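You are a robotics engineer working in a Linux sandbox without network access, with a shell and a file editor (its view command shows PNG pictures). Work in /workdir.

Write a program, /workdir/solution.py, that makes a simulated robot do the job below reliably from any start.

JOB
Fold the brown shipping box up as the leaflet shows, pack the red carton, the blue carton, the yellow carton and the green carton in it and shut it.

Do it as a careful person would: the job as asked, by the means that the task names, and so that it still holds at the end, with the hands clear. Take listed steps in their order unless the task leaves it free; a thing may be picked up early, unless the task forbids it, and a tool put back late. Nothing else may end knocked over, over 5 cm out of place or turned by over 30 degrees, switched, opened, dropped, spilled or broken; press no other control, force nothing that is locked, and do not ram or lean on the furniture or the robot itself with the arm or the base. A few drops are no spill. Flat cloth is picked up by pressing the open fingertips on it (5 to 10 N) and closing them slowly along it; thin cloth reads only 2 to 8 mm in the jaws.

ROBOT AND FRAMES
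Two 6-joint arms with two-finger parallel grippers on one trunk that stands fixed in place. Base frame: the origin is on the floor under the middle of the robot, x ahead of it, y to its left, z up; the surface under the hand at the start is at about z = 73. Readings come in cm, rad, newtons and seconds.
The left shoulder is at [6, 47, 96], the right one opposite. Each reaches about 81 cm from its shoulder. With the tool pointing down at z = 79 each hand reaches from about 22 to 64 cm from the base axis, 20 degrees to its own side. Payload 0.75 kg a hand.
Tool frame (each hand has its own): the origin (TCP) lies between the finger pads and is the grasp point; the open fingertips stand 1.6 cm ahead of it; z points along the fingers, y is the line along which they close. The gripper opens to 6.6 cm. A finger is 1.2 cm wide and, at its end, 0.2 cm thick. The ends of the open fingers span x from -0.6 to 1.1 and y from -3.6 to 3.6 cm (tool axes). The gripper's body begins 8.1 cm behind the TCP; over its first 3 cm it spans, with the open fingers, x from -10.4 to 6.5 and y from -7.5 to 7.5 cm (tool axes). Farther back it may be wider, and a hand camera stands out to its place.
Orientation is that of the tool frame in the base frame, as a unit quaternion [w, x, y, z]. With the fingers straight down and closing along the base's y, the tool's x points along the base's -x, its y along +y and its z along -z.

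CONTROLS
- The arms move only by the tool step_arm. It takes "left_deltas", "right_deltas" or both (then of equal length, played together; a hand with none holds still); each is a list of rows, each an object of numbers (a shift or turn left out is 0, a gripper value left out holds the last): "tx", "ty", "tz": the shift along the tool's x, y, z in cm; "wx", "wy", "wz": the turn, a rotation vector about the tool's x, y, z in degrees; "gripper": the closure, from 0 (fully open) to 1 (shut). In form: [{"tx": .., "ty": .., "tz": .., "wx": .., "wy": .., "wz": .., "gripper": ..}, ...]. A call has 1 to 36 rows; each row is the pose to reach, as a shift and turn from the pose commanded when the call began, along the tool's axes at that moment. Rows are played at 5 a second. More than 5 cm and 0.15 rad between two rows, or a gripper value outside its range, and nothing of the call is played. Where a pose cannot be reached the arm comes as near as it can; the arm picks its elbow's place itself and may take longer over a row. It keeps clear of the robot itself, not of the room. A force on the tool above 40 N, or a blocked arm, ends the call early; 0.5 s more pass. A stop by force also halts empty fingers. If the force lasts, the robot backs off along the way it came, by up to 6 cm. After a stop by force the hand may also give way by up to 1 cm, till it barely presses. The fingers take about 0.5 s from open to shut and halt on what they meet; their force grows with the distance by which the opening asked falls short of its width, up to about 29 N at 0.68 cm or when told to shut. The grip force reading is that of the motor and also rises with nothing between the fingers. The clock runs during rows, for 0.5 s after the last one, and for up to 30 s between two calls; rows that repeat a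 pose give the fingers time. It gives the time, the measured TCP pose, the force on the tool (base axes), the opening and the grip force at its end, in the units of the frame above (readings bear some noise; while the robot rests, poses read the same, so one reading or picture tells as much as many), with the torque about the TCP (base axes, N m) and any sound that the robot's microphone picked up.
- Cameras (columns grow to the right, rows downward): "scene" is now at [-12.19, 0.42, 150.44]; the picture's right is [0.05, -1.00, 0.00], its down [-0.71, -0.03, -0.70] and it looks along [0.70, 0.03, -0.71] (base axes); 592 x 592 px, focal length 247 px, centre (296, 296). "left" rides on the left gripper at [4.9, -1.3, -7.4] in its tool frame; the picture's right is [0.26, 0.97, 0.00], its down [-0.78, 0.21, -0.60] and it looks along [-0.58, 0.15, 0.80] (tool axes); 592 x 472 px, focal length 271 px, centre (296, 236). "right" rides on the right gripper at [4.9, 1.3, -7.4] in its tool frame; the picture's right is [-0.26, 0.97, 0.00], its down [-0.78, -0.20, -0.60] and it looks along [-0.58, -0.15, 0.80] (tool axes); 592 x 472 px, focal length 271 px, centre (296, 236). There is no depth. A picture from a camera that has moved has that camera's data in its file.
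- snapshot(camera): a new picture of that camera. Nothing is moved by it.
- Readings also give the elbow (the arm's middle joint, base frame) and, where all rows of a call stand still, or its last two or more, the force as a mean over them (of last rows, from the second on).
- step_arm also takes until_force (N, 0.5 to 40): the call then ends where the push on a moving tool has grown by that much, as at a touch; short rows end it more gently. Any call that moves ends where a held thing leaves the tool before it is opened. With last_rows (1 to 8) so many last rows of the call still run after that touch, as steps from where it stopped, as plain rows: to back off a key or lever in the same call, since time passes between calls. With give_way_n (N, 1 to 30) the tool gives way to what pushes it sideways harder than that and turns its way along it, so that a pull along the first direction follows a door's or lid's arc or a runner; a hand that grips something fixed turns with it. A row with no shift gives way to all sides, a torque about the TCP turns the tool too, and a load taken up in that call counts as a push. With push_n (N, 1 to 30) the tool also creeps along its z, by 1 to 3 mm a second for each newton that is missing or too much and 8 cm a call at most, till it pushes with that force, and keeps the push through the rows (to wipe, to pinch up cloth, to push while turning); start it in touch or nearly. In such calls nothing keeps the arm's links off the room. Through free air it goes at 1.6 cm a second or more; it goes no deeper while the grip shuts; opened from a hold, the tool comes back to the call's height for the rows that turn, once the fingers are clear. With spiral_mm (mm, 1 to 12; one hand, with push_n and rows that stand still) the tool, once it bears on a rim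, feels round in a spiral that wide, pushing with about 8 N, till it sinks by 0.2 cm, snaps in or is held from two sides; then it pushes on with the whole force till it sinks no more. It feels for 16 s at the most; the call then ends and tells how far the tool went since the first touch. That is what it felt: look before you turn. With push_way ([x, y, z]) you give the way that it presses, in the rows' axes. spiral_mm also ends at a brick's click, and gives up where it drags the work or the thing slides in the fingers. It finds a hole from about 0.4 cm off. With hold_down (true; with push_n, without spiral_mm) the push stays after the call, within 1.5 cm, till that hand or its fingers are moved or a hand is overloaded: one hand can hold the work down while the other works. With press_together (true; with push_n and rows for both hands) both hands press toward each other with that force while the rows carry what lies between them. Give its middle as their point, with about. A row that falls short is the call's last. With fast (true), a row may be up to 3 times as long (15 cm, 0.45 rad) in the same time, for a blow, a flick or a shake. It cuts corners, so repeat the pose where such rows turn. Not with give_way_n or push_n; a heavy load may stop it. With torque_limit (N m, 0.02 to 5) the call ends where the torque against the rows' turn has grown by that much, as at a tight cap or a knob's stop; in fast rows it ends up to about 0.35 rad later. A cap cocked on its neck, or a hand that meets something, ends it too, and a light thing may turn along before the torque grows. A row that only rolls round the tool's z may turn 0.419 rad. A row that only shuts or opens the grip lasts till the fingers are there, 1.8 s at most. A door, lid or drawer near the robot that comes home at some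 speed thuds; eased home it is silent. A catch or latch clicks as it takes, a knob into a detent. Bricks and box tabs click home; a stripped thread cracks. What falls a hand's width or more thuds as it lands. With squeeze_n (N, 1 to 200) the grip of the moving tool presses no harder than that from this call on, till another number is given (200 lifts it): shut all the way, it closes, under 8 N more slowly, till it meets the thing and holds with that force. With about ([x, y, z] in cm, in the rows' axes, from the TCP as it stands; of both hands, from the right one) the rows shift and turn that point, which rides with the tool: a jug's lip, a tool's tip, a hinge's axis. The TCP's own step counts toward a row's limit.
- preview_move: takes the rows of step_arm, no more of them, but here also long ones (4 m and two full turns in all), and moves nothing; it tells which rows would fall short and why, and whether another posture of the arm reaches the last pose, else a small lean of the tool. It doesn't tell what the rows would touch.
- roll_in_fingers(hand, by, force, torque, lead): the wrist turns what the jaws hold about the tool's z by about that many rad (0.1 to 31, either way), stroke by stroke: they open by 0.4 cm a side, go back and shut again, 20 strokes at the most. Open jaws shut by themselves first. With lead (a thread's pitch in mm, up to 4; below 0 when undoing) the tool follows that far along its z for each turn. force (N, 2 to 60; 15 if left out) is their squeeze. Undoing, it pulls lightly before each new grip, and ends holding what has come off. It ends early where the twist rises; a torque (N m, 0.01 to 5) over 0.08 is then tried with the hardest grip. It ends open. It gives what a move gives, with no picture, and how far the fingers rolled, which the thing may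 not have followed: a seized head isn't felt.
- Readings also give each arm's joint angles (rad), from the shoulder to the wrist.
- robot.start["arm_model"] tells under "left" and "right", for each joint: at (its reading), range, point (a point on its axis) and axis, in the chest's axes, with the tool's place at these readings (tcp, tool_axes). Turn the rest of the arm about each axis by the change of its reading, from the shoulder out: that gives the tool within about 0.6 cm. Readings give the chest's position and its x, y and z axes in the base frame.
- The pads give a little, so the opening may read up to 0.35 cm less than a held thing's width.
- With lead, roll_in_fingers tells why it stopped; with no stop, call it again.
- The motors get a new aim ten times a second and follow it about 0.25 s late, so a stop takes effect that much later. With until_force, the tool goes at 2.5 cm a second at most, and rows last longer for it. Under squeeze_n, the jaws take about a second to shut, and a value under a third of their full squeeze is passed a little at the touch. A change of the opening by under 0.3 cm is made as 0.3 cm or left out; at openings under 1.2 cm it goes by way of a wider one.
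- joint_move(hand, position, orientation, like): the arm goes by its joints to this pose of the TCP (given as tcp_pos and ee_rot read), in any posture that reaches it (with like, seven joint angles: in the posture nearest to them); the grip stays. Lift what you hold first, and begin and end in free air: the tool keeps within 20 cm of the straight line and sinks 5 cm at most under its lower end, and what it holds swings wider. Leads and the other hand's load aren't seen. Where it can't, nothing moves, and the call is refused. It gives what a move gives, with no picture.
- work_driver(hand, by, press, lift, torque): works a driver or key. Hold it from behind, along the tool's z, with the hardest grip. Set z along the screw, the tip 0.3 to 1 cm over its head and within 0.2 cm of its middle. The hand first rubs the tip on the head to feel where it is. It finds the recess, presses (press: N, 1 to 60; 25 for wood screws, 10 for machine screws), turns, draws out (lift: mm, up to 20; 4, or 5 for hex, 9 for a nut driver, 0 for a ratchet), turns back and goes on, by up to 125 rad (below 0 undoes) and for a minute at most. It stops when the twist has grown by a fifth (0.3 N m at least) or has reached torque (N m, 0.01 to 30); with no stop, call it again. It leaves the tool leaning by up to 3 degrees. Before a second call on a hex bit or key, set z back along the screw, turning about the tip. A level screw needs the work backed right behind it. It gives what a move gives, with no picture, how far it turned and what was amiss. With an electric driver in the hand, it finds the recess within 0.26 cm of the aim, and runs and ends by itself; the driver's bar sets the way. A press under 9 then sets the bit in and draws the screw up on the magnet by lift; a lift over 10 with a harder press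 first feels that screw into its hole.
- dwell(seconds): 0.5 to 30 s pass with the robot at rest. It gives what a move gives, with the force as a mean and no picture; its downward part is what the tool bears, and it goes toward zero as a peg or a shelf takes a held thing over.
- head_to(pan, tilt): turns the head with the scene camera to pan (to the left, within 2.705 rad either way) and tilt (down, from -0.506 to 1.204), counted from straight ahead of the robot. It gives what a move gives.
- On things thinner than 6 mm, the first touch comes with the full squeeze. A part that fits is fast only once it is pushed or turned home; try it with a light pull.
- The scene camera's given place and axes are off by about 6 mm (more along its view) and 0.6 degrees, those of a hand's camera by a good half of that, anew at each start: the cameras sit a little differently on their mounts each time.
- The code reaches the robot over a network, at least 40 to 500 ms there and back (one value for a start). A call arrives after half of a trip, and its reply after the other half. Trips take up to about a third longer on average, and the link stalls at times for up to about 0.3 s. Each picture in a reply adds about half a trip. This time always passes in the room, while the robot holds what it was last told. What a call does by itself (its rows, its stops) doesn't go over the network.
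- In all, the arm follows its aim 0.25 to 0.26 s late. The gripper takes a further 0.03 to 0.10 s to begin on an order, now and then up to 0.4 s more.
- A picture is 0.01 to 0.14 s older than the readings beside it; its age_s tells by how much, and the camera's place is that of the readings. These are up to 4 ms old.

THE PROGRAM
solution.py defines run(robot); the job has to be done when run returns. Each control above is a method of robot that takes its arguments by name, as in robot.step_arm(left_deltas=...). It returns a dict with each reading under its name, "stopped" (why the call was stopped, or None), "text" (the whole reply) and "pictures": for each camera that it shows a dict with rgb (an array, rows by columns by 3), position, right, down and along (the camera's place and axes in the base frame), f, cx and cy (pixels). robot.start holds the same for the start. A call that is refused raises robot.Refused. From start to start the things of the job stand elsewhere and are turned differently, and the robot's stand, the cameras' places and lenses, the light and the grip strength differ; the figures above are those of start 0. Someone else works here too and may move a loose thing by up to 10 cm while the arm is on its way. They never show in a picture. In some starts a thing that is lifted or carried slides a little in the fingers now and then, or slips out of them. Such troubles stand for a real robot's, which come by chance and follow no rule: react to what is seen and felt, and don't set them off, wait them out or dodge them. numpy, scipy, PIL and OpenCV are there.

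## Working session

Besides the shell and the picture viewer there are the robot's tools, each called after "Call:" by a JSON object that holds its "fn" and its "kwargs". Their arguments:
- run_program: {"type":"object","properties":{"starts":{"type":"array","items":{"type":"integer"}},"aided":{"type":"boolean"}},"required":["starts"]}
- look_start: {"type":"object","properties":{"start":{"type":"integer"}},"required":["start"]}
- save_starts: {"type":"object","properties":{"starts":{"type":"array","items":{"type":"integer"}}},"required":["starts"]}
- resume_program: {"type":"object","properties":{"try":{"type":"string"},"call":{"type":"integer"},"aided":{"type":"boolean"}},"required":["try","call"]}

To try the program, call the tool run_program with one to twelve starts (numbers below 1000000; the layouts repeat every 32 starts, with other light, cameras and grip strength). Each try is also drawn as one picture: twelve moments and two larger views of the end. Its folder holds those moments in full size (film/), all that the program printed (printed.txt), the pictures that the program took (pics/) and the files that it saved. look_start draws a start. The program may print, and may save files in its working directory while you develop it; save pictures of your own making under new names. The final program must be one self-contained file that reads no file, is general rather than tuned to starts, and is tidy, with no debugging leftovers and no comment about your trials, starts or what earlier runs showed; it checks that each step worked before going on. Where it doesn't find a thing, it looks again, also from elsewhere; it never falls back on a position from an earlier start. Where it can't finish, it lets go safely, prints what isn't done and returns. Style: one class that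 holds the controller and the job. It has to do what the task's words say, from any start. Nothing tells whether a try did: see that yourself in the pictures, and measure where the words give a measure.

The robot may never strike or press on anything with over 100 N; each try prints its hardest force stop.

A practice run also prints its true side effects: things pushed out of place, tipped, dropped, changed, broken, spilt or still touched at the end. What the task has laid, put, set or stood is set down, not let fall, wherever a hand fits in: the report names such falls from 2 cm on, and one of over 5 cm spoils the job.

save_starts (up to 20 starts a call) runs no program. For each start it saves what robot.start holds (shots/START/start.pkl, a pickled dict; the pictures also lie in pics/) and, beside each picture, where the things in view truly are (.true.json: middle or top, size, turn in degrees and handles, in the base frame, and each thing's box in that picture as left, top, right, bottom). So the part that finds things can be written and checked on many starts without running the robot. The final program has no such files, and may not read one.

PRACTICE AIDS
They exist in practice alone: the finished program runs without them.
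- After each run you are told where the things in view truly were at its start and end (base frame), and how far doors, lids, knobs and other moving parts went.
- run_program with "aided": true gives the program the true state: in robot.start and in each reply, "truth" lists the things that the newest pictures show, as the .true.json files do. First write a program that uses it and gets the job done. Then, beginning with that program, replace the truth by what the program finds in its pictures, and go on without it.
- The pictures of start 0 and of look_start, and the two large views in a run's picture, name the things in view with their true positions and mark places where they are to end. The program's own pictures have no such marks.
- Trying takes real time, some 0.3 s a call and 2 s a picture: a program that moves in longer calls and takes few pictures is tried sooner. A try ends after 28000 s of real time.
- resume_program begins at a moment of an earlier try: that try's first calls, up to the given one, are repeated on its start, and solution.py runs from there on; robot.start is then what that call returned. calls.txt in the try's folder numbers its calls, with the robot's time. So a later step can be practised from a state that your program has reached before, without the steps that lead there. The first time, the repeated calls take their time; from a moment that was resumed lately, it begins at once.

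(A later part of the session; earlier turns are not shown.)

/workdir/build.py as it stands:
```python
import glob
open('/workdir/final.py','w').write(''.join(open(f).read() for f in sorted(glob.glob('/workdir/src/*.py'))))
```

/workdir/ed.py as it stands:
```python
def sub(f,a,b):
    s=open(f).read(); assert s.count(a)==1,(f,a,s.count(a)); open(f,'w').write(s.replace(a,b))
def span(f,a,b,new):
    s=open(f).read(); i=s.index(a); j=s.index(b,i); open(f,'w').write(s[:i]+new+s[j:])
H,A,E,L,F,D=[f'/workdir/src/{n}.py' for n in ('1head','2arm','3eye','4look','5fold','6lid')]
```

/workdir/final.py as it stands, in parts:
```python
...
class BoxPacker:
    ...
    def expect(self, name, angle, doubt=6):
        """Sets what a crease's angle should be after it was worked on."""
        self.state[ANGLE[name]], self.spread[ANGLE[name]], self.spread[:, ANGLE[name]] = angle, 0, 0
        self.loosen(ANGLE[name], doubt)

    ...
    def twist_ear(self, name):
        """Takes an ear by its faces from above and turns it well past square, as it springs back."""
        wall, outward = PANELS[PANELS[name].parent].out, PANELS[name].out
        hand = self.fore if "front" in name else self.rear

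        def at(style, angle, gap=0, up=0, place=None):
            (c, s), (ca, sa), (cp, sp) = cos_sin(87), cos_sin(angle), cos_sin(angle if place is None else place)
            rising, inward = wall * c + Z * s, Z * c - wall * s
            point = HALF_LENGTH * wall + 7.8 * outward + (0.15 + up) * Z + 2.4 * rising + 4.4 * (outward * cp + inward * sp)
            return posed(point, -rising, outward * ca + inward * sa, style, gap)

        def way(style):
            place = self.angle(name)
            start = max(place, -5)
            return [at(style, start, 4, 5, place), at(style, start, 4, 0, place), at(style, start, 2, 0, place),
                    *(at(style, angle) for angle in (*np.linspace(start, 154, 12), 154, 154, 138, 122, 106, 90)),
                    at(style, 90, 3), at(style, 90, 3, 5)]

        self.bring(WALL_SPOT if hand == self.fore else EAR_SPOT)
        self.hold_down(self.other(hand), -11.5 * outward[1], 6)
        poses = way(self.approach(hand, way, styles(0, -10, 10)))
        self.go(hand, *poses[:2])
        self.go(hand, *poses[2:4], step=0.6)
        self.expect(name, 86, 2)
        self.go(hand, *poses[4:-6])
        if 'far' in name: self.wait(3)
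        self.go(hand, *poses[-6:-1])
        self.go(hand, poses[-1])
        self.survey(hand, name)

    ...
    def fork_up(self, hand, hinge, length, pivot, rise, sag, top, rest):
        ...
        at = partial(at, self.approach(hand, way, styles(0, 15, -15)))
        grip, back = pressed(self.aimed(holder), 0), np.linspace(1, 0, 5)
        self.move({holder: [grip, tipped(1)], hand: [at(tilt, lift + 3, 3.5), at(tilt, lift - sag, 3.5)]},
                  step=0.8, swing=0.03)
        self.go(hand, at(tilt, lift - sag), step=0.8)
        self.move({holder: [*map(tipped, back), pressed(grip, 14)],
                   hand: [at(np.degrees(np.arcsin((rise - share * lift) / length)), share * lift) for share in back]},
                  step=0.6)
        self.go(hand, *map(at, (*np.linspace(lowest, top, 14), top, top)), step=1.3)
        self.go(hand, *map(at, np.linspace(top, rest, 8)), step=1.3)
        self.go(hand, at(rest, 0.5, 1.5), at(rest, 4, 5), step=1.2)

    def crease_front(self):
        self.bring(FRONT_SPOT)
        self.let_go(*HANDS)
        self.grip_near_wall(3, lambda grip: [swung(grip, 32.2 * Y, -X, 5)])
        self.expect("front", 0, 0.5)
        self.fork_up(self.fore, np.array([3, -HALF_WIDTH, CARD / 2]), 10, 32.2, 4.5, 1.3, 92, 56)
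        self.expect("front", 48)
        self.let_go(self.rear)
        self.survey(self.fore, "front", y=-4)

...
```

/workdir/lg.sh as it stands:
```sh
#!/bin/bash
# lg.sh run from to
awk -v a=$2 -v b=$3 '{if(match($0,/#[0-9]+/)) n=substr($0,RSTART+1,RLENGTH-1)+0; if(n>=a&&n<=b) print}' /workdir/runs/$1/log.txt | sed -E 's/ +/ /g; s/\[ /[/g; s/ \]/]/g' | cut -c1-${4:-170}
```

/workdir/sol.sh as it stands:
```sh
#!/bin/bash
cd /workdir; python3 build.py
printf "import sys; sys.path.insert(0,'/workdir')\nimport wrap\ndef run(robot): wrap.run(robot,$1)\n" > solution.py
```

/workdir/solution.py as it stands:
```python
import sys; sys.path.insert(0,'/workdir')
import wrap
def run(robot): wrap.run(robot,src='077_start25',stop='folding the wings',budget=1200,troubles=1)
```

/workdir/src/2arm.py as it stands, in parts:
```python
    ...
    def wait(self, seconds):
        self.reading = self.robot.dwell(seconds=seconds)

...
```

```bash
cd /workdir && ./lg.sh 078_start25 330 392 200
```

```text
 #330 snap right | [38. 0.6 177.] t0 nW=87 nfe=80 nbe=80 fW=86 ffe=88 fbe=87
 fit right 151/1 d[-0.01 0.13 0.16] dq0.01
 -> err [-0.38 0.4 0.29] nfe=87/80 nbe=86/80 ffe=97/88
== 330 rolling the front wall t=780 real 313 | [38. 0.6 177.] t0 nW=87 nfe=80 nbe=80 fW=86 ffe=88 fbe=87
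@@ 330 rolling the front wall | err [-0.38 0.4 0.29] nfe=87/80 nbe=86/80 ffe=97/88
> crease_front
 @@ 330 moving the box | err [-0.38 0.4 0.29] nfe=87/80 nbe=86/80 ffe=97/88
 > let_go left right
 #331 L6 [0.09 -11.07 0.32] e[0.05 0.19 -0.31] F[3. -2. 0.] w6.0/0 | [38. 0.5 177.] t0 nW=87 nfe=80 nbe=80 fW=86 ffe=88 fbe=87
 #332 L3 [-0.06 -13.1 6.16] e[-0.09 0.12 -0.15] F[-4. 4. -2.] w6.0/0 | [38. 0.6 177.] t0 nW=87 nfe=80 nbe=80 fW=86 ffe=88 fbe=87
 #333 L1 [0.1 -13.23 7.83] e[0.07 -0.01 -0.17] F[1. 1. -3.] w6.0/0 | [38. 0.6 177.] t0 nW=87 nfe=80 nbe=80 fW=86 ffe=88 fbe=87
 #334 L8 [9.13 -31.6 19.35] e[0. -0. 0.35] F[-5. 2. 0.] w6.6/0 | [38. 0.6 177.] t0 nW=87 nfe=80 nbe=80 fW=86 ffe=88 fbe=87
 #335 R12 [5.91 34.54 18.96] e[-0.11 0.21 -0.04] F[-4. -2. 0.] w6.6/0 | [38. 0.6 177.] t0 nW=87? nfe=80 nbe=80 fW=86? ffe=88? fbe=87?
 > carry [39 2 178]
 > grip_wall right [9.35 3. 0.15] [0. 1. 0.]
 > approach right 0.14
 option (22, 1) 0.42
 #336 R11 [9.48 3.13 8.25] e[0.13 0.13 -0.11] F[2. 4. 1.] w3.9/0 | [38. 0.6 177.] t0 nW=87 nfe=80 nbe=80 fW=86 ffe=88 fbe=87
 #337 snap right | [38. 0.6 177.] t0 nW=87 nfe=80 nbe=80 fW=86 ffe=88 fbe=87
 fit right 83/0 d[-0.02 -0.16 -0.09] dq0.06
 -> err [-0.4 0.24 0.2] nfe=87/80 nbe=86/80 ffe=97/88
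 #338 R4 [9.49 2.95 2.35] e[0.14 -0.05 -0.01] F[-0. -2. 2.] w3.9/0 | [38. 0.6 177.] t0 nW=87 nfe=80 nbe=80 fW=86 ffe=88 fbe=87
 #339 R1 [9.45 2.98 2.18] e[0.1 -0.02 -0.17] F[-1. -0. 6.] w0.2/33 | [38.2 0.6 177.] t0 nW=89 nfe=80 nbe=80 fW=86 ffe=88 fbe=87
 > slide right [39 2 178]
 #340 R4 [7.98 1.87 2.29] e[0.02 -0.03 -0.07] F[4. 4. 0.] w0.2/33 | [39.7 1.7 177.] t0 nW=89 nfe=80 nbe=80 fW=86 ffe=88 fbe=87
 > let_go right
 #341 R3 [9.23 2.94 2.35] e[-0.12 -0.06 -0.01] F[2. 3. 1.] w4.0/0 | [39.7 1.7 177.] t0 nW=87 nfe=80 nbe=80 fW=86 ffe=88 fbe=87
 #342 R3 [9.19 4.2 8.25] e[-0.16 0.05 0.] F[-3. -5. -1.] w4.0/0 | [39.7 1.7 177.] t0 nW=87 nfe=80 nbe=80 fW=86 ffe=88 fbe=87
 #343 R11 [7.71 35.39 18.98] e[-0.07 0.1 -0.02] F[-4. -2. -0.] w6.6/0 | [39.7 1.7 177.] t0 nW=87? nfe=80 nbe=80 fW=86? ffe=88? fbe=87?
 > survey left
 #344 L13 [1.14 4.44 23.83] e[0.08 0.1 -0.04] F[4. -8. -2.] w6.6/0 | [39.7 1.7 177.] t0 nW=87 nfe=80 nbe=80 fW=86 ffe=88 fbe=87
 #345 snap left | [39.7 1.7 177.] t0 nW=87 nfe=80 nbe=80 fW=86 ffe=88 fbe=87
 fit left 209/0 d[0.43 -0.13 -0.13] dq0.00
 -> err [-0.27 0.17 0.87] nfe=87/80 nbe=86/80 ffe=99/88
 > let_go left right
 #346 L13 [10.58 -30.79 18.91] e[-0. -0.03 -0.09] F[-3. 3. -0.] w6.6/0 | [39.7 1.7 177.] t0 nW=87? nfe=80 nbe=80 fW=86? ffe=88? fbe=87?
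 > grip_wall right [9.35 3. 0.15] [0. 1. 0.]
 > approach right 0.14
 option (22, 1) 0.42
 #347 R11 [9.29 3.22 8.46] e[-0.06 0.22 0.1] F[2. 5. 1.] w3.9/0 | [39.7 1.7 177.] t0 nW=87 nfe=80 nbe=80 fW=86 ffe=88 fbe=87
 #348 snap right | [39.7 1.7 177.] t0 nW=87 nfe=80 nbe=80 fW=86 ffe=88 fbe=87
 fit right 89/0 d[-0.07 0. -0.09] dq0.02
 -> err [-0.34 0.17 0.78] nfe=87/80 nbe=86/80 ffe=99/88
 #349 R4 [9.39 3.16 2.46] e[0.04 0.16 0.11] F[-1. -1. 2.] w3.9/0 | [39.7 1.7 177.] t0 nW=87 nfe=80 nbe=80 fW=86 ffe=88 fbe=87
 #350 R1 [9.32 3.13 2.37] e[-0.03 0.13 0.01] F[-1. -0. 5.] w0.2/33 | [40. 1.7 177.] t0 nW=89 nfe=80 nbe=80 fW=86 ffe=88 fbe=87
 > fork_up left [3. -8.15 0.15] 10 32.2 4.5 1.3 92 56
 > approach left
 option (0, 1) 0.27
 #351 L13 [2.89 -18.24 7.97] e[-0.11 -0.08 -0.03] F[3. -2. 1.] w4.7/0 | [40. 1.7 177.] t0 nW=89 nfe=80 nbe=80 fW=86? ffe=88 fbe=87
 #352 L1 [2.54 -18.13 7.38] e[-0.46 0.03 0.13] F[-0. -1. 2.] w4.7/0 | [40. 1.7 177.] t0 nW=89 nfe=80 nbe=80 fW=86? ffe=88 fbe=87
 #353 snap left | [40. 1.7 177.] t0 nW=89 nfe=80 nbe=80 fW=86? ffe=88 fbe=87
 fit left 117/0 d[0.26 0.08 -0.18] dq0.02
 -> err [-0.39 0.25 0.6] nfe=87/80 nbe=86/80 ffe=99/88
 #354 L7 [2.9 -18.18 2.96] e[-0.11 -0.02 0.] F[3. -1. 4.] w4.7/0 R7 [9.46 3.52 4.95] e[-0.12 0.07 0.01] F[-3. -5. -1.] w0.2/34 | [40.1 1.6 177.] t6 nW=86 nfe=80 nbe=80 fW=86? ffe=88 fbe=87
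 #355 L5 [3.06 -14.51 2.95] e[0.06 0.14 -0.01] F[3. -2. 3.] w4.7/0 | [40.1 1.6 177.] t6 nW=86 nfe=80 nbe=80 fW=86? ffe=88 fbe=87
 #356 L14 [2.92 -13.7 4.04] e[-0.08 -0.07 -0.21] F[4. -5. 1.] w4.7/1 R14 [9.51 3.37 2.27] e[-0.07 0.24 -0.09] F[-1. 2. 14.] w0.2/33 | [40.1 1.5 177.] t0 fr=16 top=8 in=7 nW=90 nfe=80 nbe=80 fW=86? ffe
 #357 L16 [2.77 -6.13 9.03] e[-0.24 0.05 -0.05] F[1. -3. 2.] w4.7/0 | [40.1 1.5 177.] t0 fr=85 top=6 in=5 nW=89 nfe=89 nbe=80 fW=86 ffe=89 fbe=87
 #358 L8 [2.88 -10.55 7.77] e[-0.13 0.03 -0.06] F[0. 0. 1.] w4.7/1 | [40.1 1.5 177.] t0 fr=53 top=2 in=2 nW=90 nfe=87 nbe=80 fW=86? ffe=88 fbe=87
 #359 L7 [3.09 -15.59 11.82] e[0.09 -0.01 0.] F[-5. 2. -2.] w4.7/0 | [40.1 1.5 177.] t0 fr=41 nW=90 nfe=86 nbe=80 fW=86? ffe=88 fbe=87
 > let_go right
 #360 R5 [9.53 3.14 2.28] e[-0.05 0.01 -0.08] F[1. 3. 1.] w4.0/0 | [40.1 1.5 177.] t0 fr=41 nW=87 nfe=83 nbe=80 fW=86? ffe=88 fbe=87
 #361 R3 [9.58 4.41 8.2] e[0. 0.14 -0.05] F[-2. -5. -2.] w4.0/0 | [40.1 1.5 177.] t0 fr=41 nW=87 nfe=83 nbe=80 fW=86? ffe=88 fbe=87
 #362 R11 [8.23 35.42 19.04] e[0.09 0.09 0.04] F[-4. -2. -0.] w6.6/0 | [40.1 1.5 177.] t0 fr=41 nW=87 nfe=83 nbe=80? fW=86 ffe=88 fbe=87?
 > survey left front
 #363 L23 [1.02 -3.55 23.82] e[-0.04 0.12 -0.04] F[2. -5. -0.] w6.6/0 | [40.1 1.5 177.] t0 fr=41 nW=87 nfe=83 nbe=80 fW=86 ffe=88 fbe=87?
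 #364 snap left | [40.1 1.5 177.] t0 fr=41 nW=87 nfe=83 nbe=80 fW=86 ffe=88 fbe=87?
 fit left 186/0 d[0.16 -0.21 -0.37] dq0.00
 -> err [-0.32 0.24 0.23] fr=43/41 nfe=87/83 nbe=85/80 ffe=99/88
@@ 364 rolling the front wall | err [-0.32 0.24 0.23] fr=43/41 nfe=87/83 nbe=85/80 ffe=99/88
> roll_front
 > hold_down right 3 2
 > let_go left right
 #365 L13 [11.15 -30.82 19.] e[-0.13 -0.07 -0.] F[-3. 1. -1.] w6.6/0 | [40.1 1.5 177.] t0 fr=41 nW=87? nfe=83 nbe=80 fW=86? ffe=88? fbe=87?
 > approach right 0.12
 option (38, 1) 0.38
 #366 R11 [-0.27 3.2 8.69] e[-0.27 0.2 0.05] F[3. 4. 2.] w2.0/0 | [40.1 1.5 177.] t0 fr=41 nW=87 nfe=83 nbe=80 fW=86 ffe=88 fbe=87
 #367 snap right | [40.1 1.5 177.] t0 fr=41 nW=87 nfe=83 nbe=80 fW=86 ffe=88 fbe=87
 fit right 49/0 d[-0.05 0. -0.09] dq0.03
 -> err [-0.37 0.24 0.13] fr=43/41 nfe=87/83 nbe=85/80 ffe=99/88
 #368 R13 [-0.03 3.05 0.42] e[-0.03 0.04 -0.21] F[-3. -1. 19.] w2.0/0 | [40.1 1.5 177.] t0 fr=41 nW=87 nfe=83 nbe=80 fW=86 ffe=88 fbe=87
 > approach left
 option (0, 1) 0.35
 #369 L13 [-0.32 -19.94 7.95] e[-0.32 -0.04 -0.05] F[5. -2. 2.] w6.0/0 | [40.1 1.5 177.] t0 fr=41 nW=87 nfe=83 nbe=80 fW=86 ffe=88 fbe=87
 #370 L2 [-0.32 -19.9 4.67] e[-0.32 -0.01 0.06] F[2. -1. 2.] w6.0/0 | [40.1 1.5 177.] t0 fr=41 nW=87 nfe=83 nbe=80 fW=86 ffe=88 fbe=87
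 #371 snap left | [40.1 1.5 177.] t0 fr=41 nW=87 nfe=83 nbe=80 fW=86 ffe=88 fbe=87
 fit left 38/2 d[-0.02 0.04 0.07] dq0.03
 -> err [-0.39 0.28 0.2] fr=43/41 nfe=87/83 nbe=85/80 ffe=99/88
 #372 L16 [-0.09 -10.4 6.74] e[-0.09 0.09 -0.04] F[4. -5. 2.] w6.0/0 | [40.1 1.5 177.] t0 fr=86 top=4 in=3 nW=85 nfe=89 nbe=80 fW=86 ffe=89 fbe=87
 #373 L20 [0.38 -6.98 1.67] e[0.38 0.22 -0.45] F[3. -1. 6.] w2.2/2 | [40.1 1.5 177.] t0 fr=89 top=97 in=61 nW=90 nfe=90 nbe=80 fW=90 ffe=90 fbe=87
 #374 L2 [0.33 -6.88 1.68] e[0.33 0.22 -0.04] F[8. -6. 3.] w2.2/2 | [40.1 1.5 177.] t0 fr=89 top=97 in=61 nW=90 nfe=90 nbe=80 fW=90 ffe=90 fbe=87
 #375 L2 [0.27 -7.08 1.76] e[0.27 0.23 0.03] F[-2. 5. -0.] w1.7/26 | [40.1 1.5 177.] t0 fr=90 top=78 in=87 nW=90 nfe=90 nbe=80 fW=89 ffe=91 fbe=87
 #376 L13 [0.29 -7.4 1.83] e[0.29 0.35 -0.04] F[4. -2. 0.] w1.0/33 | [40.1 1.5 177.] t0 fr=90 top=70 in=109 nW=88 nfe=90 nbe=80 fW=88 ffe=90 fbe=87
 #377 L5 [0.3 -7.43 1.81] e[0.3 0.37 0.01] F[6. -4. 2.] w0.8/33 | [40.1 1.5 177.] t0 fr=90 top=73 in=107 nW=88 nfe=90 nbe=80 fW=88 ffe=90 fbe=87
 > let_go left right
 #378 L3 [0.25 -7.61 1.73] e[0.25 0.19 -0.07] F[5. -5. 2.] w3.9/0 | [40.1 1.5 177.] t0 fr=90 top=74 in=105 nW=88 nfe=90 nbe=80 fW=88 ffe=90 fbe=87
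 #379 L3 [0.15 -7.65 7.59] e[0.15 0.15 -0.21] F[1. -0. -3.] w3.9/0 | [40.1 1.5 177.] t0 fr=90 top=75 in=104 nW=88 nfe=90 nbe=80 fW=88 ffe=90 fbe=87
 #380 R6 [-0.02 2.98 0.52] e[-0. -0.06 -0.12] F[3. 3. 2.] w4.0/0 | [39.9 1.6 177.] t0 fr=90 top=75 in=104 nW=88 nfe=90 nbe=80 fW=89 ffe=90 fbe=87
 #381 R3 [-0.02 5.01 6.27] e[-0. 0.01 -0.04] F[-4. -4. -3.] w4.0/0 | [39.9 1.5 177.] t0 fr=90 top=75 in=104 nW=88 nfe=90 nbe=80 fW=89 ffe=90 fbe=86
 #382 L12 [11.05 -30.7 19.03] e[-0.18 0.01 0.03] F[-3. 2. -1.] w6.6/0 | [39.9 1.5 177.] t0 fr=90 top=75 in=104 nW=88 nfe=90 nbe=80 fW=89 ffe=90 fbe=86
 #383 R1 [0.08 5.17 7.72] e[0.09 0.17 -0.28] F[0. 0. -3.] w4.0/0 | [39.9 1.5 177.] t0 fr=90 top=75 in=104 nW=88 nfe=90 nbe=80 fW=89 ffe=90 fbe=86
 #384 R11 [7.84 35.21 19.03] e[-0.17 -0.01 0.03] F[-4. -2. -0.] w6.6/0 | [39.9 1.5 177.] t0 fr=90 top=75 in=104 nW=88? nfe=90 nbe=80 fW=89? ffe=90? fbe=86?
 > survey left front inner
 #385 L13 [0.95 0.25 23.68] e[-0.11 -0.09 -0.18] F[4. -9. -2.] w6.6/0 | [39.9 1.5 177.] t0 fr=90 top=75 in=104 nW=88 nfe=90 nbe=80 fW=89 ffe=90 fbe=86?
 #386 snap left | [39.9 1.5 177.] t0 fr=90 top=75 in=104 nW=88 nfe=90 nbe=80 fW=89 ffe=90 fbe=86?
 fit left 220/1 d[-0.19 -0.12 0.77] dq0.00
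 -> err [-0.38 0.16 0.97] top=85/75 in=95/104 nfe=87/90 nbe=85/80 ffe=99/90
> press_front
 > let_go left right
 #387 L13 [10.55 -30.91 18.9] e[-0.07 0.08 -0.1] F[-3. 2. 1.] w6.6/0 | [39.9 1.5 177.] t0 fr=90 top=75 in=104 nW=88? nfe=90 nbe=80 fW=89? ffe=90? fbe=86?
 > approach left
 option (0, 1) 0.45
 #388 L9 [-0.13 -7.83 10.1] e[-0.13 0.07 -0.05] F[5. -5. 0.] w5.0/0 | [39.9 1.5 177.] t0 fr=90 top=75 in=104 nW=88 nfe=90 nbe=80 fW=89 ffe=90 fbe=86
 #389 snap left | [39.9 1.5 177.] t0 fr=90 top=75 in=104 nW=88 nfe=90 nbe=80 fW=89 ffe=90 fbe=86
 fit left 156/2 d[-0.05 -0.06 -0.29] dq0.01
 -> err [-0.43 0.1 0.68] top=85/75 in=95/104 nfe=87/90 nbe=85/80 ffe=98/90
 #390 L26 [0.04 -7.89 9.25] e[0.03 0.02 0.1] F[0. -1. -2.] w5.0/0 | [39.9 1.5 177.] t0 fr=89 top=88 in=91 nW=89 nfe=90 nbe=80 fW=89 ffe=90 fbe=86
 !! 390 ['heard: click, click']
> survey left front
 #391 L12 [1.05 0.38 23.66] e[-0.01 0.04 -0.21] F[5. -8. -2.] w6.6/0 | [39.9 1.5 177.] t0 fr=89 top=88 in=91 nW=89 nfe=90 nbe=80 fW=89 ffe=90? fbe=86
 #392 snap left | [39.9 1.5 177.] t0 fr=89 top=88 in=91 nW=89 nfe=90 nbe=80 fW=89 ffe=90? fbe=86
 fit left 216/0 d[0.01 0.13 -0.06] dq0.00
 -> err [-0.42 0.23 0.62] fr=92/89 nfe=87/90 nbe=85/80 ffe=98/90
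end 392 real 487 cpu 16 {'step_arm': array([119. , 428.92]), 'snapshot': array([25. , 31.33]), 'dwell': array([2. , 12.29])} | [39.9 1.5 177.] t0 fr=89 top=88 in=91 nW=89 nfe=90 nbe=80 fW=89 ffe=90? f
```

```bash
cd /workdir && python3 - <<'E'
from ed import *
sub(F,"        if 'far' in name: self.wait(3)\n","        self.wait(3)\n")
sub(F,"""        self.go(hand, *map(at, (*np.linspace(lowest, top, 14), top, top)), step=1.3)
""","""        self.go(hand, *map(at, (*np.linspace(lowest, top, 14), top)), step=1.3)
        self.wait(2)
""")
sub(F,'self.expect("front", 48)','self.expect("front", 45)')
E
grep -n "def wing\|def flap\|133\|141" job2.py | head -20; ./sol.sh "src='078_start25',budget=2400,troubles=2"
```

```text
54:    def fold_flap(s,h,top=141,lead=42):
```

Call:
{"fn": "resume_program", "kwargs": {"try": "078_start25", "call": 391, "aided": true}}

```text
start 25: the program ran to its end; ended at 1066 s after 64 calls; force stops 0; side effects: spares parcel front is still touched; spares parcel inner is still touched; picture: runs/079_start25/film.png
truly, at the start (base frame, cm): brown shipping box middle [33.3, -10.3, 73.1], turned -167.0 degrees; red carton middle [27.6, 36.7, 74.2], turned 128.0 degrees; brown shipping box inside top [33.4, -10.4, 73.3], turned -167.0 degrees; blue carton middle [40.2, 16.7, 74.2], turned 78.0 degrees; yellow carton middle [27.1, -48.2, 73.9], turned 104.0 degrees; green carton middle [52.6, -44.4, 74.1], turned 17.0 degrees; brown shipping box lid middle [38.1, -30.3, 73.1], turned to 0.0 degrees (shut 90.0, open 0.0); brown shipping box back wall middle [35.8, -20.6, 73.1], turned to -0.0 degrees (shut 90.0, open 0.0); brown shipping box right lid wing middle [27.4, -33.2, 73.1], turned to 0.0 degrees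 (shut 90.0, open 0.0); brown shipping box right back ear middle [24.1, -23.3, 73.1], turned to 0.0 degrees (shut 90.0, open 0.0); brown shipping box lid flap middle [40.3, -39.7, 73.1], turned to 0.0 degrees (shut 90.0, open 0.0); brown shipping box left lid wing middle [48.9, -28.1, 73.1], turned to 0.0 degrees (shut 90.0, open 0.0); brown shipping box left back ear middle [47.5, -17.7, 73.1], turned to 0.0 degrees (shut 90.0, open 0.0); brown shipping box inner wall middle [29.6, 5.3, 73.1], turned to 0.0 degrees (shut 90.0, open 0.0); brown shipping box wall top middle [30.3, 2.7, 73.1], turned to -0.0 degrees (shut 90.0, open 0.0); brown shipping box front wall middle [30.9, 0.0, 73.1], turned to -0.0 degrees (shut 90.0, open 0.0)
truly, at the end (base frame, cm): brown shipping box middle [40.4, 4.0, 73.1], turned -178.0 degrees; red carton middle [27.6, 36.7, 74.2], turned 128.0 degrees; brown shipping box inside top [40.4, 3.8, 73.3], turned -178.0 degrees; blue carton middle [39.8, 34.0, 74.2], turned 78.0 degrees; yellow carton middle [27.1, -48.2, 73.9], turned 104.0 degrees; green carton middle [52.6, -44.4, 74.1], turned 17.0 degrees; brown shipping box inner wall middle [40.2, 11.5, 75.6], turned to 93.2 degrees (shut 90.0, open 0.0); brown shipping box front wall middle [40.1, 12.2, 75.6], turned to 89.5 degrees (shut 90.0, open 0.0); brown shipping box wall top middle [40.1, 11.9, 78.0], turned to 87.4 degrees (shut 90.0, open 0.0); brown shipping box lid flap middle [41.1, -24.1, 81.7], turned to 1.0 degrees (shut 90.0, open 0.0); brown shipping box left front ear middle [46.9, 12.0, 75.6], turned to 89.6 degrees (shut 90.0, open 0.0); brown shipping box left side middle [50.0, 4.3, 75.6], turned to 89.1 degrees (shut 90.0, open 0.0); brown shipping box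 right side middle [30.7, 3.8, 75.6], turned to 89.1 degrees (shut 90.0, open 0.0); brown shipping box lid middle [40.9, -15.7, 77.2], turned to 23.5 degrees (shut 90.0, open 0.0); brown shipping box left back ear middle [47.6, -3.8, 75.6], turned to 86.2 degrees (shut 90.0, open 0.0); brown shipping box left lid wing middle [51.0, -14.9, 78.7], turned to 60.1 degrees (shut 90.0, open 0.0)
truly, parts that move: brown shipping box lid turns from 90 (shut) to 0 (open) degrees: 0 at the start, -0.3 to 23.5 on the way, 23.5 at the end; brown shipping box back wall turns from 90 (shut) to 0 (open) degrees: -0 at the start, -0.7 to 5 on the way, 4.7 at the end; brown shipping box right lid wing turns from 90 (shut) to 0 (open) degrees: 0 at the start, 0 to 66.8 on the way, 64.6 at the end; brown shipping box right back ear turns from 90 (shut) to 0 (open) degrees: 0 at the start, -15.8 to 153.9 on the way, 80.4 at the end; brown shipping box lid flap turns from 90 (shut) to 0 (open) degrees: 0 at the start, 0 to 1.3 on the way, 1 at the end; brown shipping box left lid wing turns from 90 (shut) to 0 (open) degrees: 0 at the start, 0 to 63.6 on the way, 60.1 at the end; brown shipping box left back ear turns from 90 (shut) to 0 (open) degrees: 0 at the start, -14.3 to 150.6 on the way, 86.2 at the end; brown shipping box inner wall turns from 90 (shut) to 0 (open) degrees: 0 at the start, 0 to 108.9 on the way, 93.2 at the end
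resumed 078_start25 at 391 stage 4
== 391 rolling the front wall t=912 real 0 | [ 39.9   1.5 177. ] t0 fr=89 top=88 in=91 nW=89 nfe=90 nbe=80 fW=89 ffe=90? fbe=86
== 391 folding the wings and the flap t=912 real 0 | [ 39.9   1.5 177. ] t0 fr=89 top=88 in=91 nW=89 nfe=90 nbe=80 fW=89 ffe=90? fbe=86
TROUBLE the box is not where it was
folding the flap: the box is not where it was
TROUBLE the box is not where it was
end 455 real 280 cpu 10 {'step_arm': array([ 47.  , 247.03]), 'snapshot': array([16.  , 20.36]), 'dwell': array([1.  , 4.19])} | [ 40.4   4.  182. ] t0 fr=90 top=87 in=93 bk=5? lid=24 nW=89 nfe=90? nbe=80? nwg=65? fW=89 ffe=90 fbe=86 fwg=60 | err [-0.28  0.17  0.23] in=90/93 bk=16/5 lid=5/24 flap=-4/1 nfe=85/90 nbe=83/80 nwg=58/65 fwg=63/60
```

```bash
cd /workdir && ./lg.sh 079_start25 391 455 230 | sed -E 's/ (fr|top|in|nW|nfe|nbe|fW|ffe|fbe)=[-0-9\/]+\??//g'
```

```text
 #392 L13 [10.78 -30.95 19.06] e[0.04 0.04 0.06] F[-5. 3. 1.] w6.6/0 | [39.9 1.5 177.] t0
 > grip_wall left [-0. -7.8 -0.] [1. 0. 0.]
 > approach left 0.14
 option (0, 1) 0.39
 #393 L12 [0.12 -7.77 7.9] e[0.12 0.03 -0.1] F[5. -5. 0.] w4.0/0 | [39.9 1.5 177.] t0
 #394 snap left | [39.9 1.5 177.] t0
 fit left 43/0 d[-0.29 0.04 -0.39] dq0.00
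 -> err [-0.72 0.14 0.29]
 #395 L4 [0.26 -7.69 2.02] e[0.26 0.11 0.02] F[-3. 1. 2.] w4.0/0 | [39.9 1.5 177.] t0
 #396 L1 [0.3 -7.68 1.92] e[0.3 0.12 -0.08] F[-2. 2. 8.] w0.8/33 | [39.9 1.5 177.] t0
 #397 L3 [0.29 -7.67 1.92] e[0.29 0.13 -0.08] F[-3. 2. 17.] w0.8/33 | [39.9 1.5 177.] t0
 > slide left [40 9 176]
 #398 L14 [-0.44 -15.03 1.89] e[0.2 0.16 -0.11] F[-0. 3. 10.] w0.8/33 | [40.8 8.9 176.] t0
 > survey right
 #399 R12 [1.16 13.47 23.93] e[0.03 -0.05 -0.07] F[4. 8. -2.] w6.6/0 | [40.8 8.9 176.] t0
 #400 snap right | [40.8 8.9 176.] t0
 fit right 193/0 d[0.38 0.04 0.96] dq0.00
 -> err [-0.42 0.14 0.96]
 > fork_up right [0. 8.15 0.15] 24.05 -8.3 6 2 90 25
 > approach right
 option (0, 1) 0.62
 #401 R23 [0.07 31.98 8.75] e[0.07 -0.01 -0.01] F[-3. -1. -3.] w4.6/0 | [40.8 8.9 176.] t0
 #402 snap right | [40.8 8.9 176.] t0
 fit right 120/4 d[-0. -0.05 -0.22] dq0.09
 -> err [-0.42 0.09 0.74]
 #403 L10 [0.3 -8.12 1.89] e[0.03 -0.02 -0.17] F[-4. 4. -2.] w0.8/34 R10 [-0.08 32.05 3.81] e[-0.09 0.06 0.05] F[4. 1. 2.] w4.6/0 | [41. 9.1 176.] t8
 #404 R5 [0.01 28.52 3.74] e[0. 0.04 -0.02] F[3. 1. 2.] w4.6/0 | [41. 9.1 176.] t8
 #405 L11 [0.13 -7.86 1.93] e[-0.14 -0.06 -0.07] F[0. -2. 14.] w0.8/33 R11 [-0.2 28.12 5.74] e[-0.2 0.13 -0.01] F[2. 4. 1.] w4.6/1 | [41.1 9. 177.] t0 lid=7
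 #406 R28 [0.01 6.6 23.] e[0.01 0.16 -0.14] F[5. 5. -1.] w4.6/0 | [41.1 9. 177.] t0 bk=4 lid=7?
 #407 | [41.1 9. 177.] t0 bk=4 lid=7?
 #408 R22 [-0.12 26.55 9.96] e[-0.12 0.05 0.04] F[-1. -0. 1.] w4.6/0 | [41.1 9. 177.] t0 bk=4? lid=22
 #409 R7 [-0.02 31.58 14.] e[-0.02 0.08 0.07] F[-5. -2. -3.] w4.6/0 | [41.1 9. 177.] t0 bk=4? lid=21
 > slide left [40 6 155]
 #410 L16 [-2.37 -4.47 1.82] e[0.05 -0.13 -0.18] F[2. -2. 18.] w0.8/33 | [40.6 6. 155.] t0 bk=4? lid=21?
 > survey right back
 #411 R21 [1.07 13.5 23.92] e[-0.05 -0.02 -0.08] F[0. 8. -2.] w6.6/0 | [40.6 6. 155.] t0 bk=4 lid=21?
 #412 snap right | [40.6 6. 155.] t0 bk=4 lid=21?
 fit right 174/12 d[0.14 0.1 0.08] dq0.01
 -> err [-0.46 0.1 0.08] bk=18/4 lid=-1/21
 > approach right
 option (30, 1) 0.37
 #413 R16 [-14.46 25.17 11.95] e[-0.19 0.01 -0.05] F[-2. -1. 2.] w4.6/0 | [40.6 6. 155.] t0 bk=4? lid=21?
 #414 R3 [-14.42 25.23 7.21] e[-0.15 0.07 -0.07] F[-3. -1. 1.] w4.6/0 | [40.6 6. 155.] t0 bk=4? lid=21
 #415 snap right | [40.6 6. 155.] t0 bk=4? lid=21
 fit right 101/38 d[0.17 -0.11 -0.08] dq0.02
 -> err [-0.29 -0.01 0.] bk=16/4 lid=1/21
 #416 R4 [-11.12 23.8 3.74] e[-0.09 0.18 -0.] F[-1. -1. 2.] w4.6/0 | [40.6 6. 155.] t0 bk=4? lid=21
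 #417 R6 [-10.47 23.23 5.29] e[-0.61 0.08 -0.01] F[-7. -2. -3.] w0.5/8 | [40.5 6. 154.] t0 bk=4? lid=19 fwg=32
 #418 R34 [-9.45 23.12 5.59] e[-0.13 0.06 0.01] F[2. 4. 1.] w2.7/0 | [40.6 5.9 155.] t0 bk=4? lid=19 fwg=64
 #419 R3 [-9.91 24.37 11.43] e[-0.13 -0.03 0.02] F[0. -0. -3.] w2.7/0 | [40.6 5.9 155.] t0 bk=4? lid=23 fwg=60
 > survey right back far wing
 #420 R13 [1.03 17.55 23.93] e[-0.09 0.03 -0.07] F[0. 7. -2.] w6.6/0 | [40.6 5.9 155.] t0 bk=5 lid=23? fwg=60?
 #421 snap right | [40.6 5.9 155.] t0 bk=5 lid=23? fwg=60?
 fit right 160/13 d[-0.09 -0.18 0.31] dq0.01
 -> err [-0.38 -0.09 0.31] bk=20/5 lid=2/23 fwg=66/60
@@ 421 folding the near wing | err [-0.38 -0.09 0.31] bk=20/5 lid=2/23 fwg=66/60
> fold_in_air near wing
 > slide left [46 5 180]
 #422 L17 [-1.8 -8.7 1.85] e[0.04 -0.08 -0.16] F[2. -0. 18.] w0.8/33 | [46.2 5.1 179.] t0 bk=5 lid=23? fwg=60?
 > survey right back
 #423 R5 [1.15 13.5 23.92] e[0.02 -0.02 -0.07] F[4. 6. -1.] w6.6/0 | [46.2 5.1 179.] t0 bk=5 lid=23? fwg=60?
 #424 snap right | [46.2 5.1 179.] t0 bk=5 lid=23? fwg=60?
 fit right 156/3 d[-0.11 0.33 -0.37] dq0.01
 -> err [-0.31 0.23 0.63] bk=19/5 lid=2/23 fwg=65/60
 > approach right
 option (30, 1) 0.25
 #425 R13 [14.07 24.54 12.13] e[-0.16 -0.09 0.13] F[-3. -3. -2.] w4.6/0 | [46.2 5.1 179.] t0 bk=5? lid=23? fwg=60?
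 #426 R2 [14.16 24.52 8.33] e[-0.07 -0.12 -0.05] F[0. -0. 2.] w4.6/0 | [46.2 5.1 179.] t0 bk=5? lid=23 fwg=60?
 #427 snap right | [46.2 5.1 179.] t0 bk=5? lid=23 fwg=60?
 fit right 151/49 d[0.01 -0.1 -0.28] dq0.04
 -> err [-0.3 0.12 0.34] bk=19/5 lid=3/23 fwg=65/60
 #428 R4 [10.92 23.36 4.95] e[-0.13 0.02 0.14] F[2. 2. 2.] w4.6/0 | [46.2 5.1 179.] t0 bk=5? lid=23 fwg=60?
 #429 R6 [9.88 22.8 6.17] e[0.03 0.05 -0.14] F[2. 2. -4.] w0.2/33 | [46.5 5.2 180.] t0 bk=5? lid=22 nwg=40 fwg=60?
 #430 R34 [9.29 22.66 6.59] e[-0.04 0.01 0.02] F[-5. -4. -3.] w2.7/0 | [46.3 4.9 179.] t0 bk=5? lid=20 nwg=67 fwg=60?
 #431 R3 [9.51 23.48 12.5] e[-0.26 -0.04 0.01] F[0. 1. -3.] w2.7/0 | [46.3 4.9 179.] t0 bk=5? lid=23 nwg=65 fwg=60?
 > survey right back near wing
 #432 R12 [1.16 17.45 23.88] e[0.04 -0.07 -0.12] F[4. 6. -2.] w6.5/0 | [46.3 4.9 179.] t0 bk=5 lid=23? nwg=65? fwg=60?
 #433 snap right | [46.3 4.9 179.] t0 bk=5 lid=23? nwg=65? fwg=60?
 fit right 170/11 d[0.01 -0.1 0.14] dq0.01
 -> err [-0.39 0.23 0.48] bk=19/5 lid=4/23 fwg=65/60
@@ 433 folding the flap | err [-0.39 0.23 0.48] bk=19/5 lid=4/23 fwg=65/60
> fold_in_air flap
 > slide left [40 4 182]
 #434 L13 [6.66 -6.59 1.89] e[-0.05 -0.05 -0.11] F[-7. 4. 11.] w0.8/33 | [40.4 4. 181.] t0 bk=5 lid=23? nwg=65? fwg=60?
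 > survey right back
 #435 R3 [1.05 13.5 24.1] e[-0.08 -0.02 0.1] F[-4. -7. 2.] w6.5/0 | [40.4 4.1 181.] t0 bk=5 lid=23? nwg=65? fwg=60?
 #436 snap right | [40.4 4.1 181.] t0 bk=5 lid=23? nwg=65? fwg=60?
 fit right 176/2 d[0.15 0.17 0.12] dq0.01
 -> err [-0.25 0.07 1.12] bk=17/5 lid=3/23 nwg=59/65 fwg=63/60
 > approach right
 option (0, 1) 0.09
 #437 R23 [0.02 31.06 11.3] e[0.02 -0.07 0.12] F[-1. -1. 2.] w4.7/0 | [40.4 4.1 182.] t0 bk=5? lid=23 nwg=65? fwg=60
 #438 snap right | [40.4 4.1 182.] t0 bk=5? lid=23 nwg=65? fwg=60
 fit right 21/42 d[-0.12 -0.01 0.02] dq0.01
TROUBLE the box is not where it was ['fold_in_air', 'approach']
TROUBLE the box is not where it was
> let_go left right
 #439 L5 [0.63 -7.76 1.92] e[0.02 -0.17 -0.09] F[-1. 1. -1.] w3.9/0 | [40.4 4.1 182.] t0 bk=5? lid=23 nwg=65? fwg=60
 #440 L3 [0.64 -7.51 8.04] e[0.03 0.07 0.03] F[1. -0. -2.] w3.9/0 | [40.4 4.1 182.] t0 bk=5? lid=23 nwg=65? fwg=60
 #441 L12 [8.9 -29.25 18.98] e[-0.18 -0.07 -0.02] F[-3. 2. -0.] w6.6/0 | [40.4 4.1 182.] t0 bk=5 lid=23 nwg=65 fwg=60
 #442 R12 [11.42 36.72 19.21] e[-0.11 -0.05 0.21] F[-4. -2. -0.] w6.6/0 | [40.4 4.1 182.] t0 bk=5? lid=23 nwg=65 fwg=60
#443 snap scene | [40.4 4.1 182.] t0 bk=5 lid=23 nwg=65 fwg=60
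 fit scene 372/1 d[-0.04 -0.01 0.17] dq0.01
 -> err [-0.29 0.06 0.29] bk=16/5 lid=5/23 nwg=58/65 fwg=63/60
> survey left back flap
 #444 L12 [0.92 4.47 23.83] e[-0.14 0.13 -0.04] F[3. -10. -3.] w6.6/0 | [40.4 4.1 182.] t0 bk=5 lid=23 nwg=65 fwg=60?
 #445 snap left | [40.4 4.1 182.] t0 bk=5 lid=23 nwg=65 fwg=60?
 fit left 184/11 d[-0.01 0.07 -0.26] dq0.00
 -> err [-0.3 0.13 0.03] bk=17/5 lid=5/23 flap=4/1 nwg=59/65 fwg=63/60
#446 L12 [9.11 -29.14 19.15] e[0.03 -0.03 0.15] F[-3. 3. -0.] w6.6/0 | [40.4 4.1 182.] t0 bk=5? lid=23 nwg=65 fwg=60
@@ 446 folding the flap | err [-0.3 0.13 0.03] bk=17/5 lid=5/23 flap=4/1 nwg=59/65 fwg=63/60
> fold_in_air flap
 > let_go left right
 > grip_wall left [-0. -7.8 -0.] [1. 0. 0.]
 > approach left 0.14
 option (0, 1) 0.45
 #447 L13 [0.12 -7.58 7.75] e[0.12 0.22 -0.25] F[3. -5. 1.] w4.0/0 | [40.4 4.1 182.] t0 bk=5 lid=23? nwg=65? fwg=60?
 #448 snap left | [40.4 4.1 182.] t0 bk=5 lid=23? nwg=65 fwg=60?
 fit left 43/0 d[-0.06 -0.08 -0.2] dq0.01
 -> err [-0.36 0.06 -0.17] bk=17/5 lid=5/23 flap=4/1 nwg=59/65 fwg=63/60
 #449 L4 [0.2 -7.71 1.82] e[0.2 0.09 -0.18] F[-1. 0. 2.] w4.0/0 | [40.4 4.1 182.] t0 bk=5 lid=23? nwg=65 fwg=60?
 #450 L1 [0.13 -7.63 1.82] e[0.13 0.17 -0.18] F[-3. 2. 8.] w0.8/33 | [40.4 4. 182.] t0 bk=5 lid=23? nwg=65 fwg=60?
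 #451 L3 [0.11 -7.61 1.85] e[0.11 0.19 -0.15] F[-4. 3. 17.] w0.8/33 | [40.4 4. 182.] t0 bk=5 lid=23? nwg=65 fwg=60?
 > survey right back
 #452 R13 [1.28 13.59 24.02] e[0.16 0.07 0.02] F[4. 5. -3.] w6.6/0 | [40.4 4. 182.] t0 bk=5 lid=24 nwg=65 fwg=60?
 #453 snap right | [40.4 4. 182.] t0 bk=5 lid=24? nwg=65 fwg=60?
 fit right 186/2 d[0.07 0.01 0.4] dq0.00
 -> err [-0.28 0.17 0.23] bk=16/5 lid=5/24 flap=-4/1 nwg=58/65 fwg=63/60
 > approach right
 option (0, 1) 0.1
 #454 R23 [-0.08 31.36 10.92] e[-0.08 -0.02 -0.08] F[-0. -0. 2.] w4.6/0 | [40.4 4. 182.] t0 bk=5? lid=24 nwg=65? fwg=60
 #455 snap right | [40.4 4. 182.] t0 bk=5? lid=24 nwg=65? fwg=60
 fit right 45/44 d[0.03 -0.05 -0.05] dq0.01
TROUBLE the box is not where it was ['fold_in_air', 'approach']
TROUBLE the box is not where it was
end 455 real 280 cpu 10 {'step_arm': array([47. , 247.03]), 'snapshot': array([16. , 20.36]), 'dwell': array([1. , 4.19])} | [40.4 4. 182.] t0 bk=5? lid=24 nwg=65? fwg=6
```

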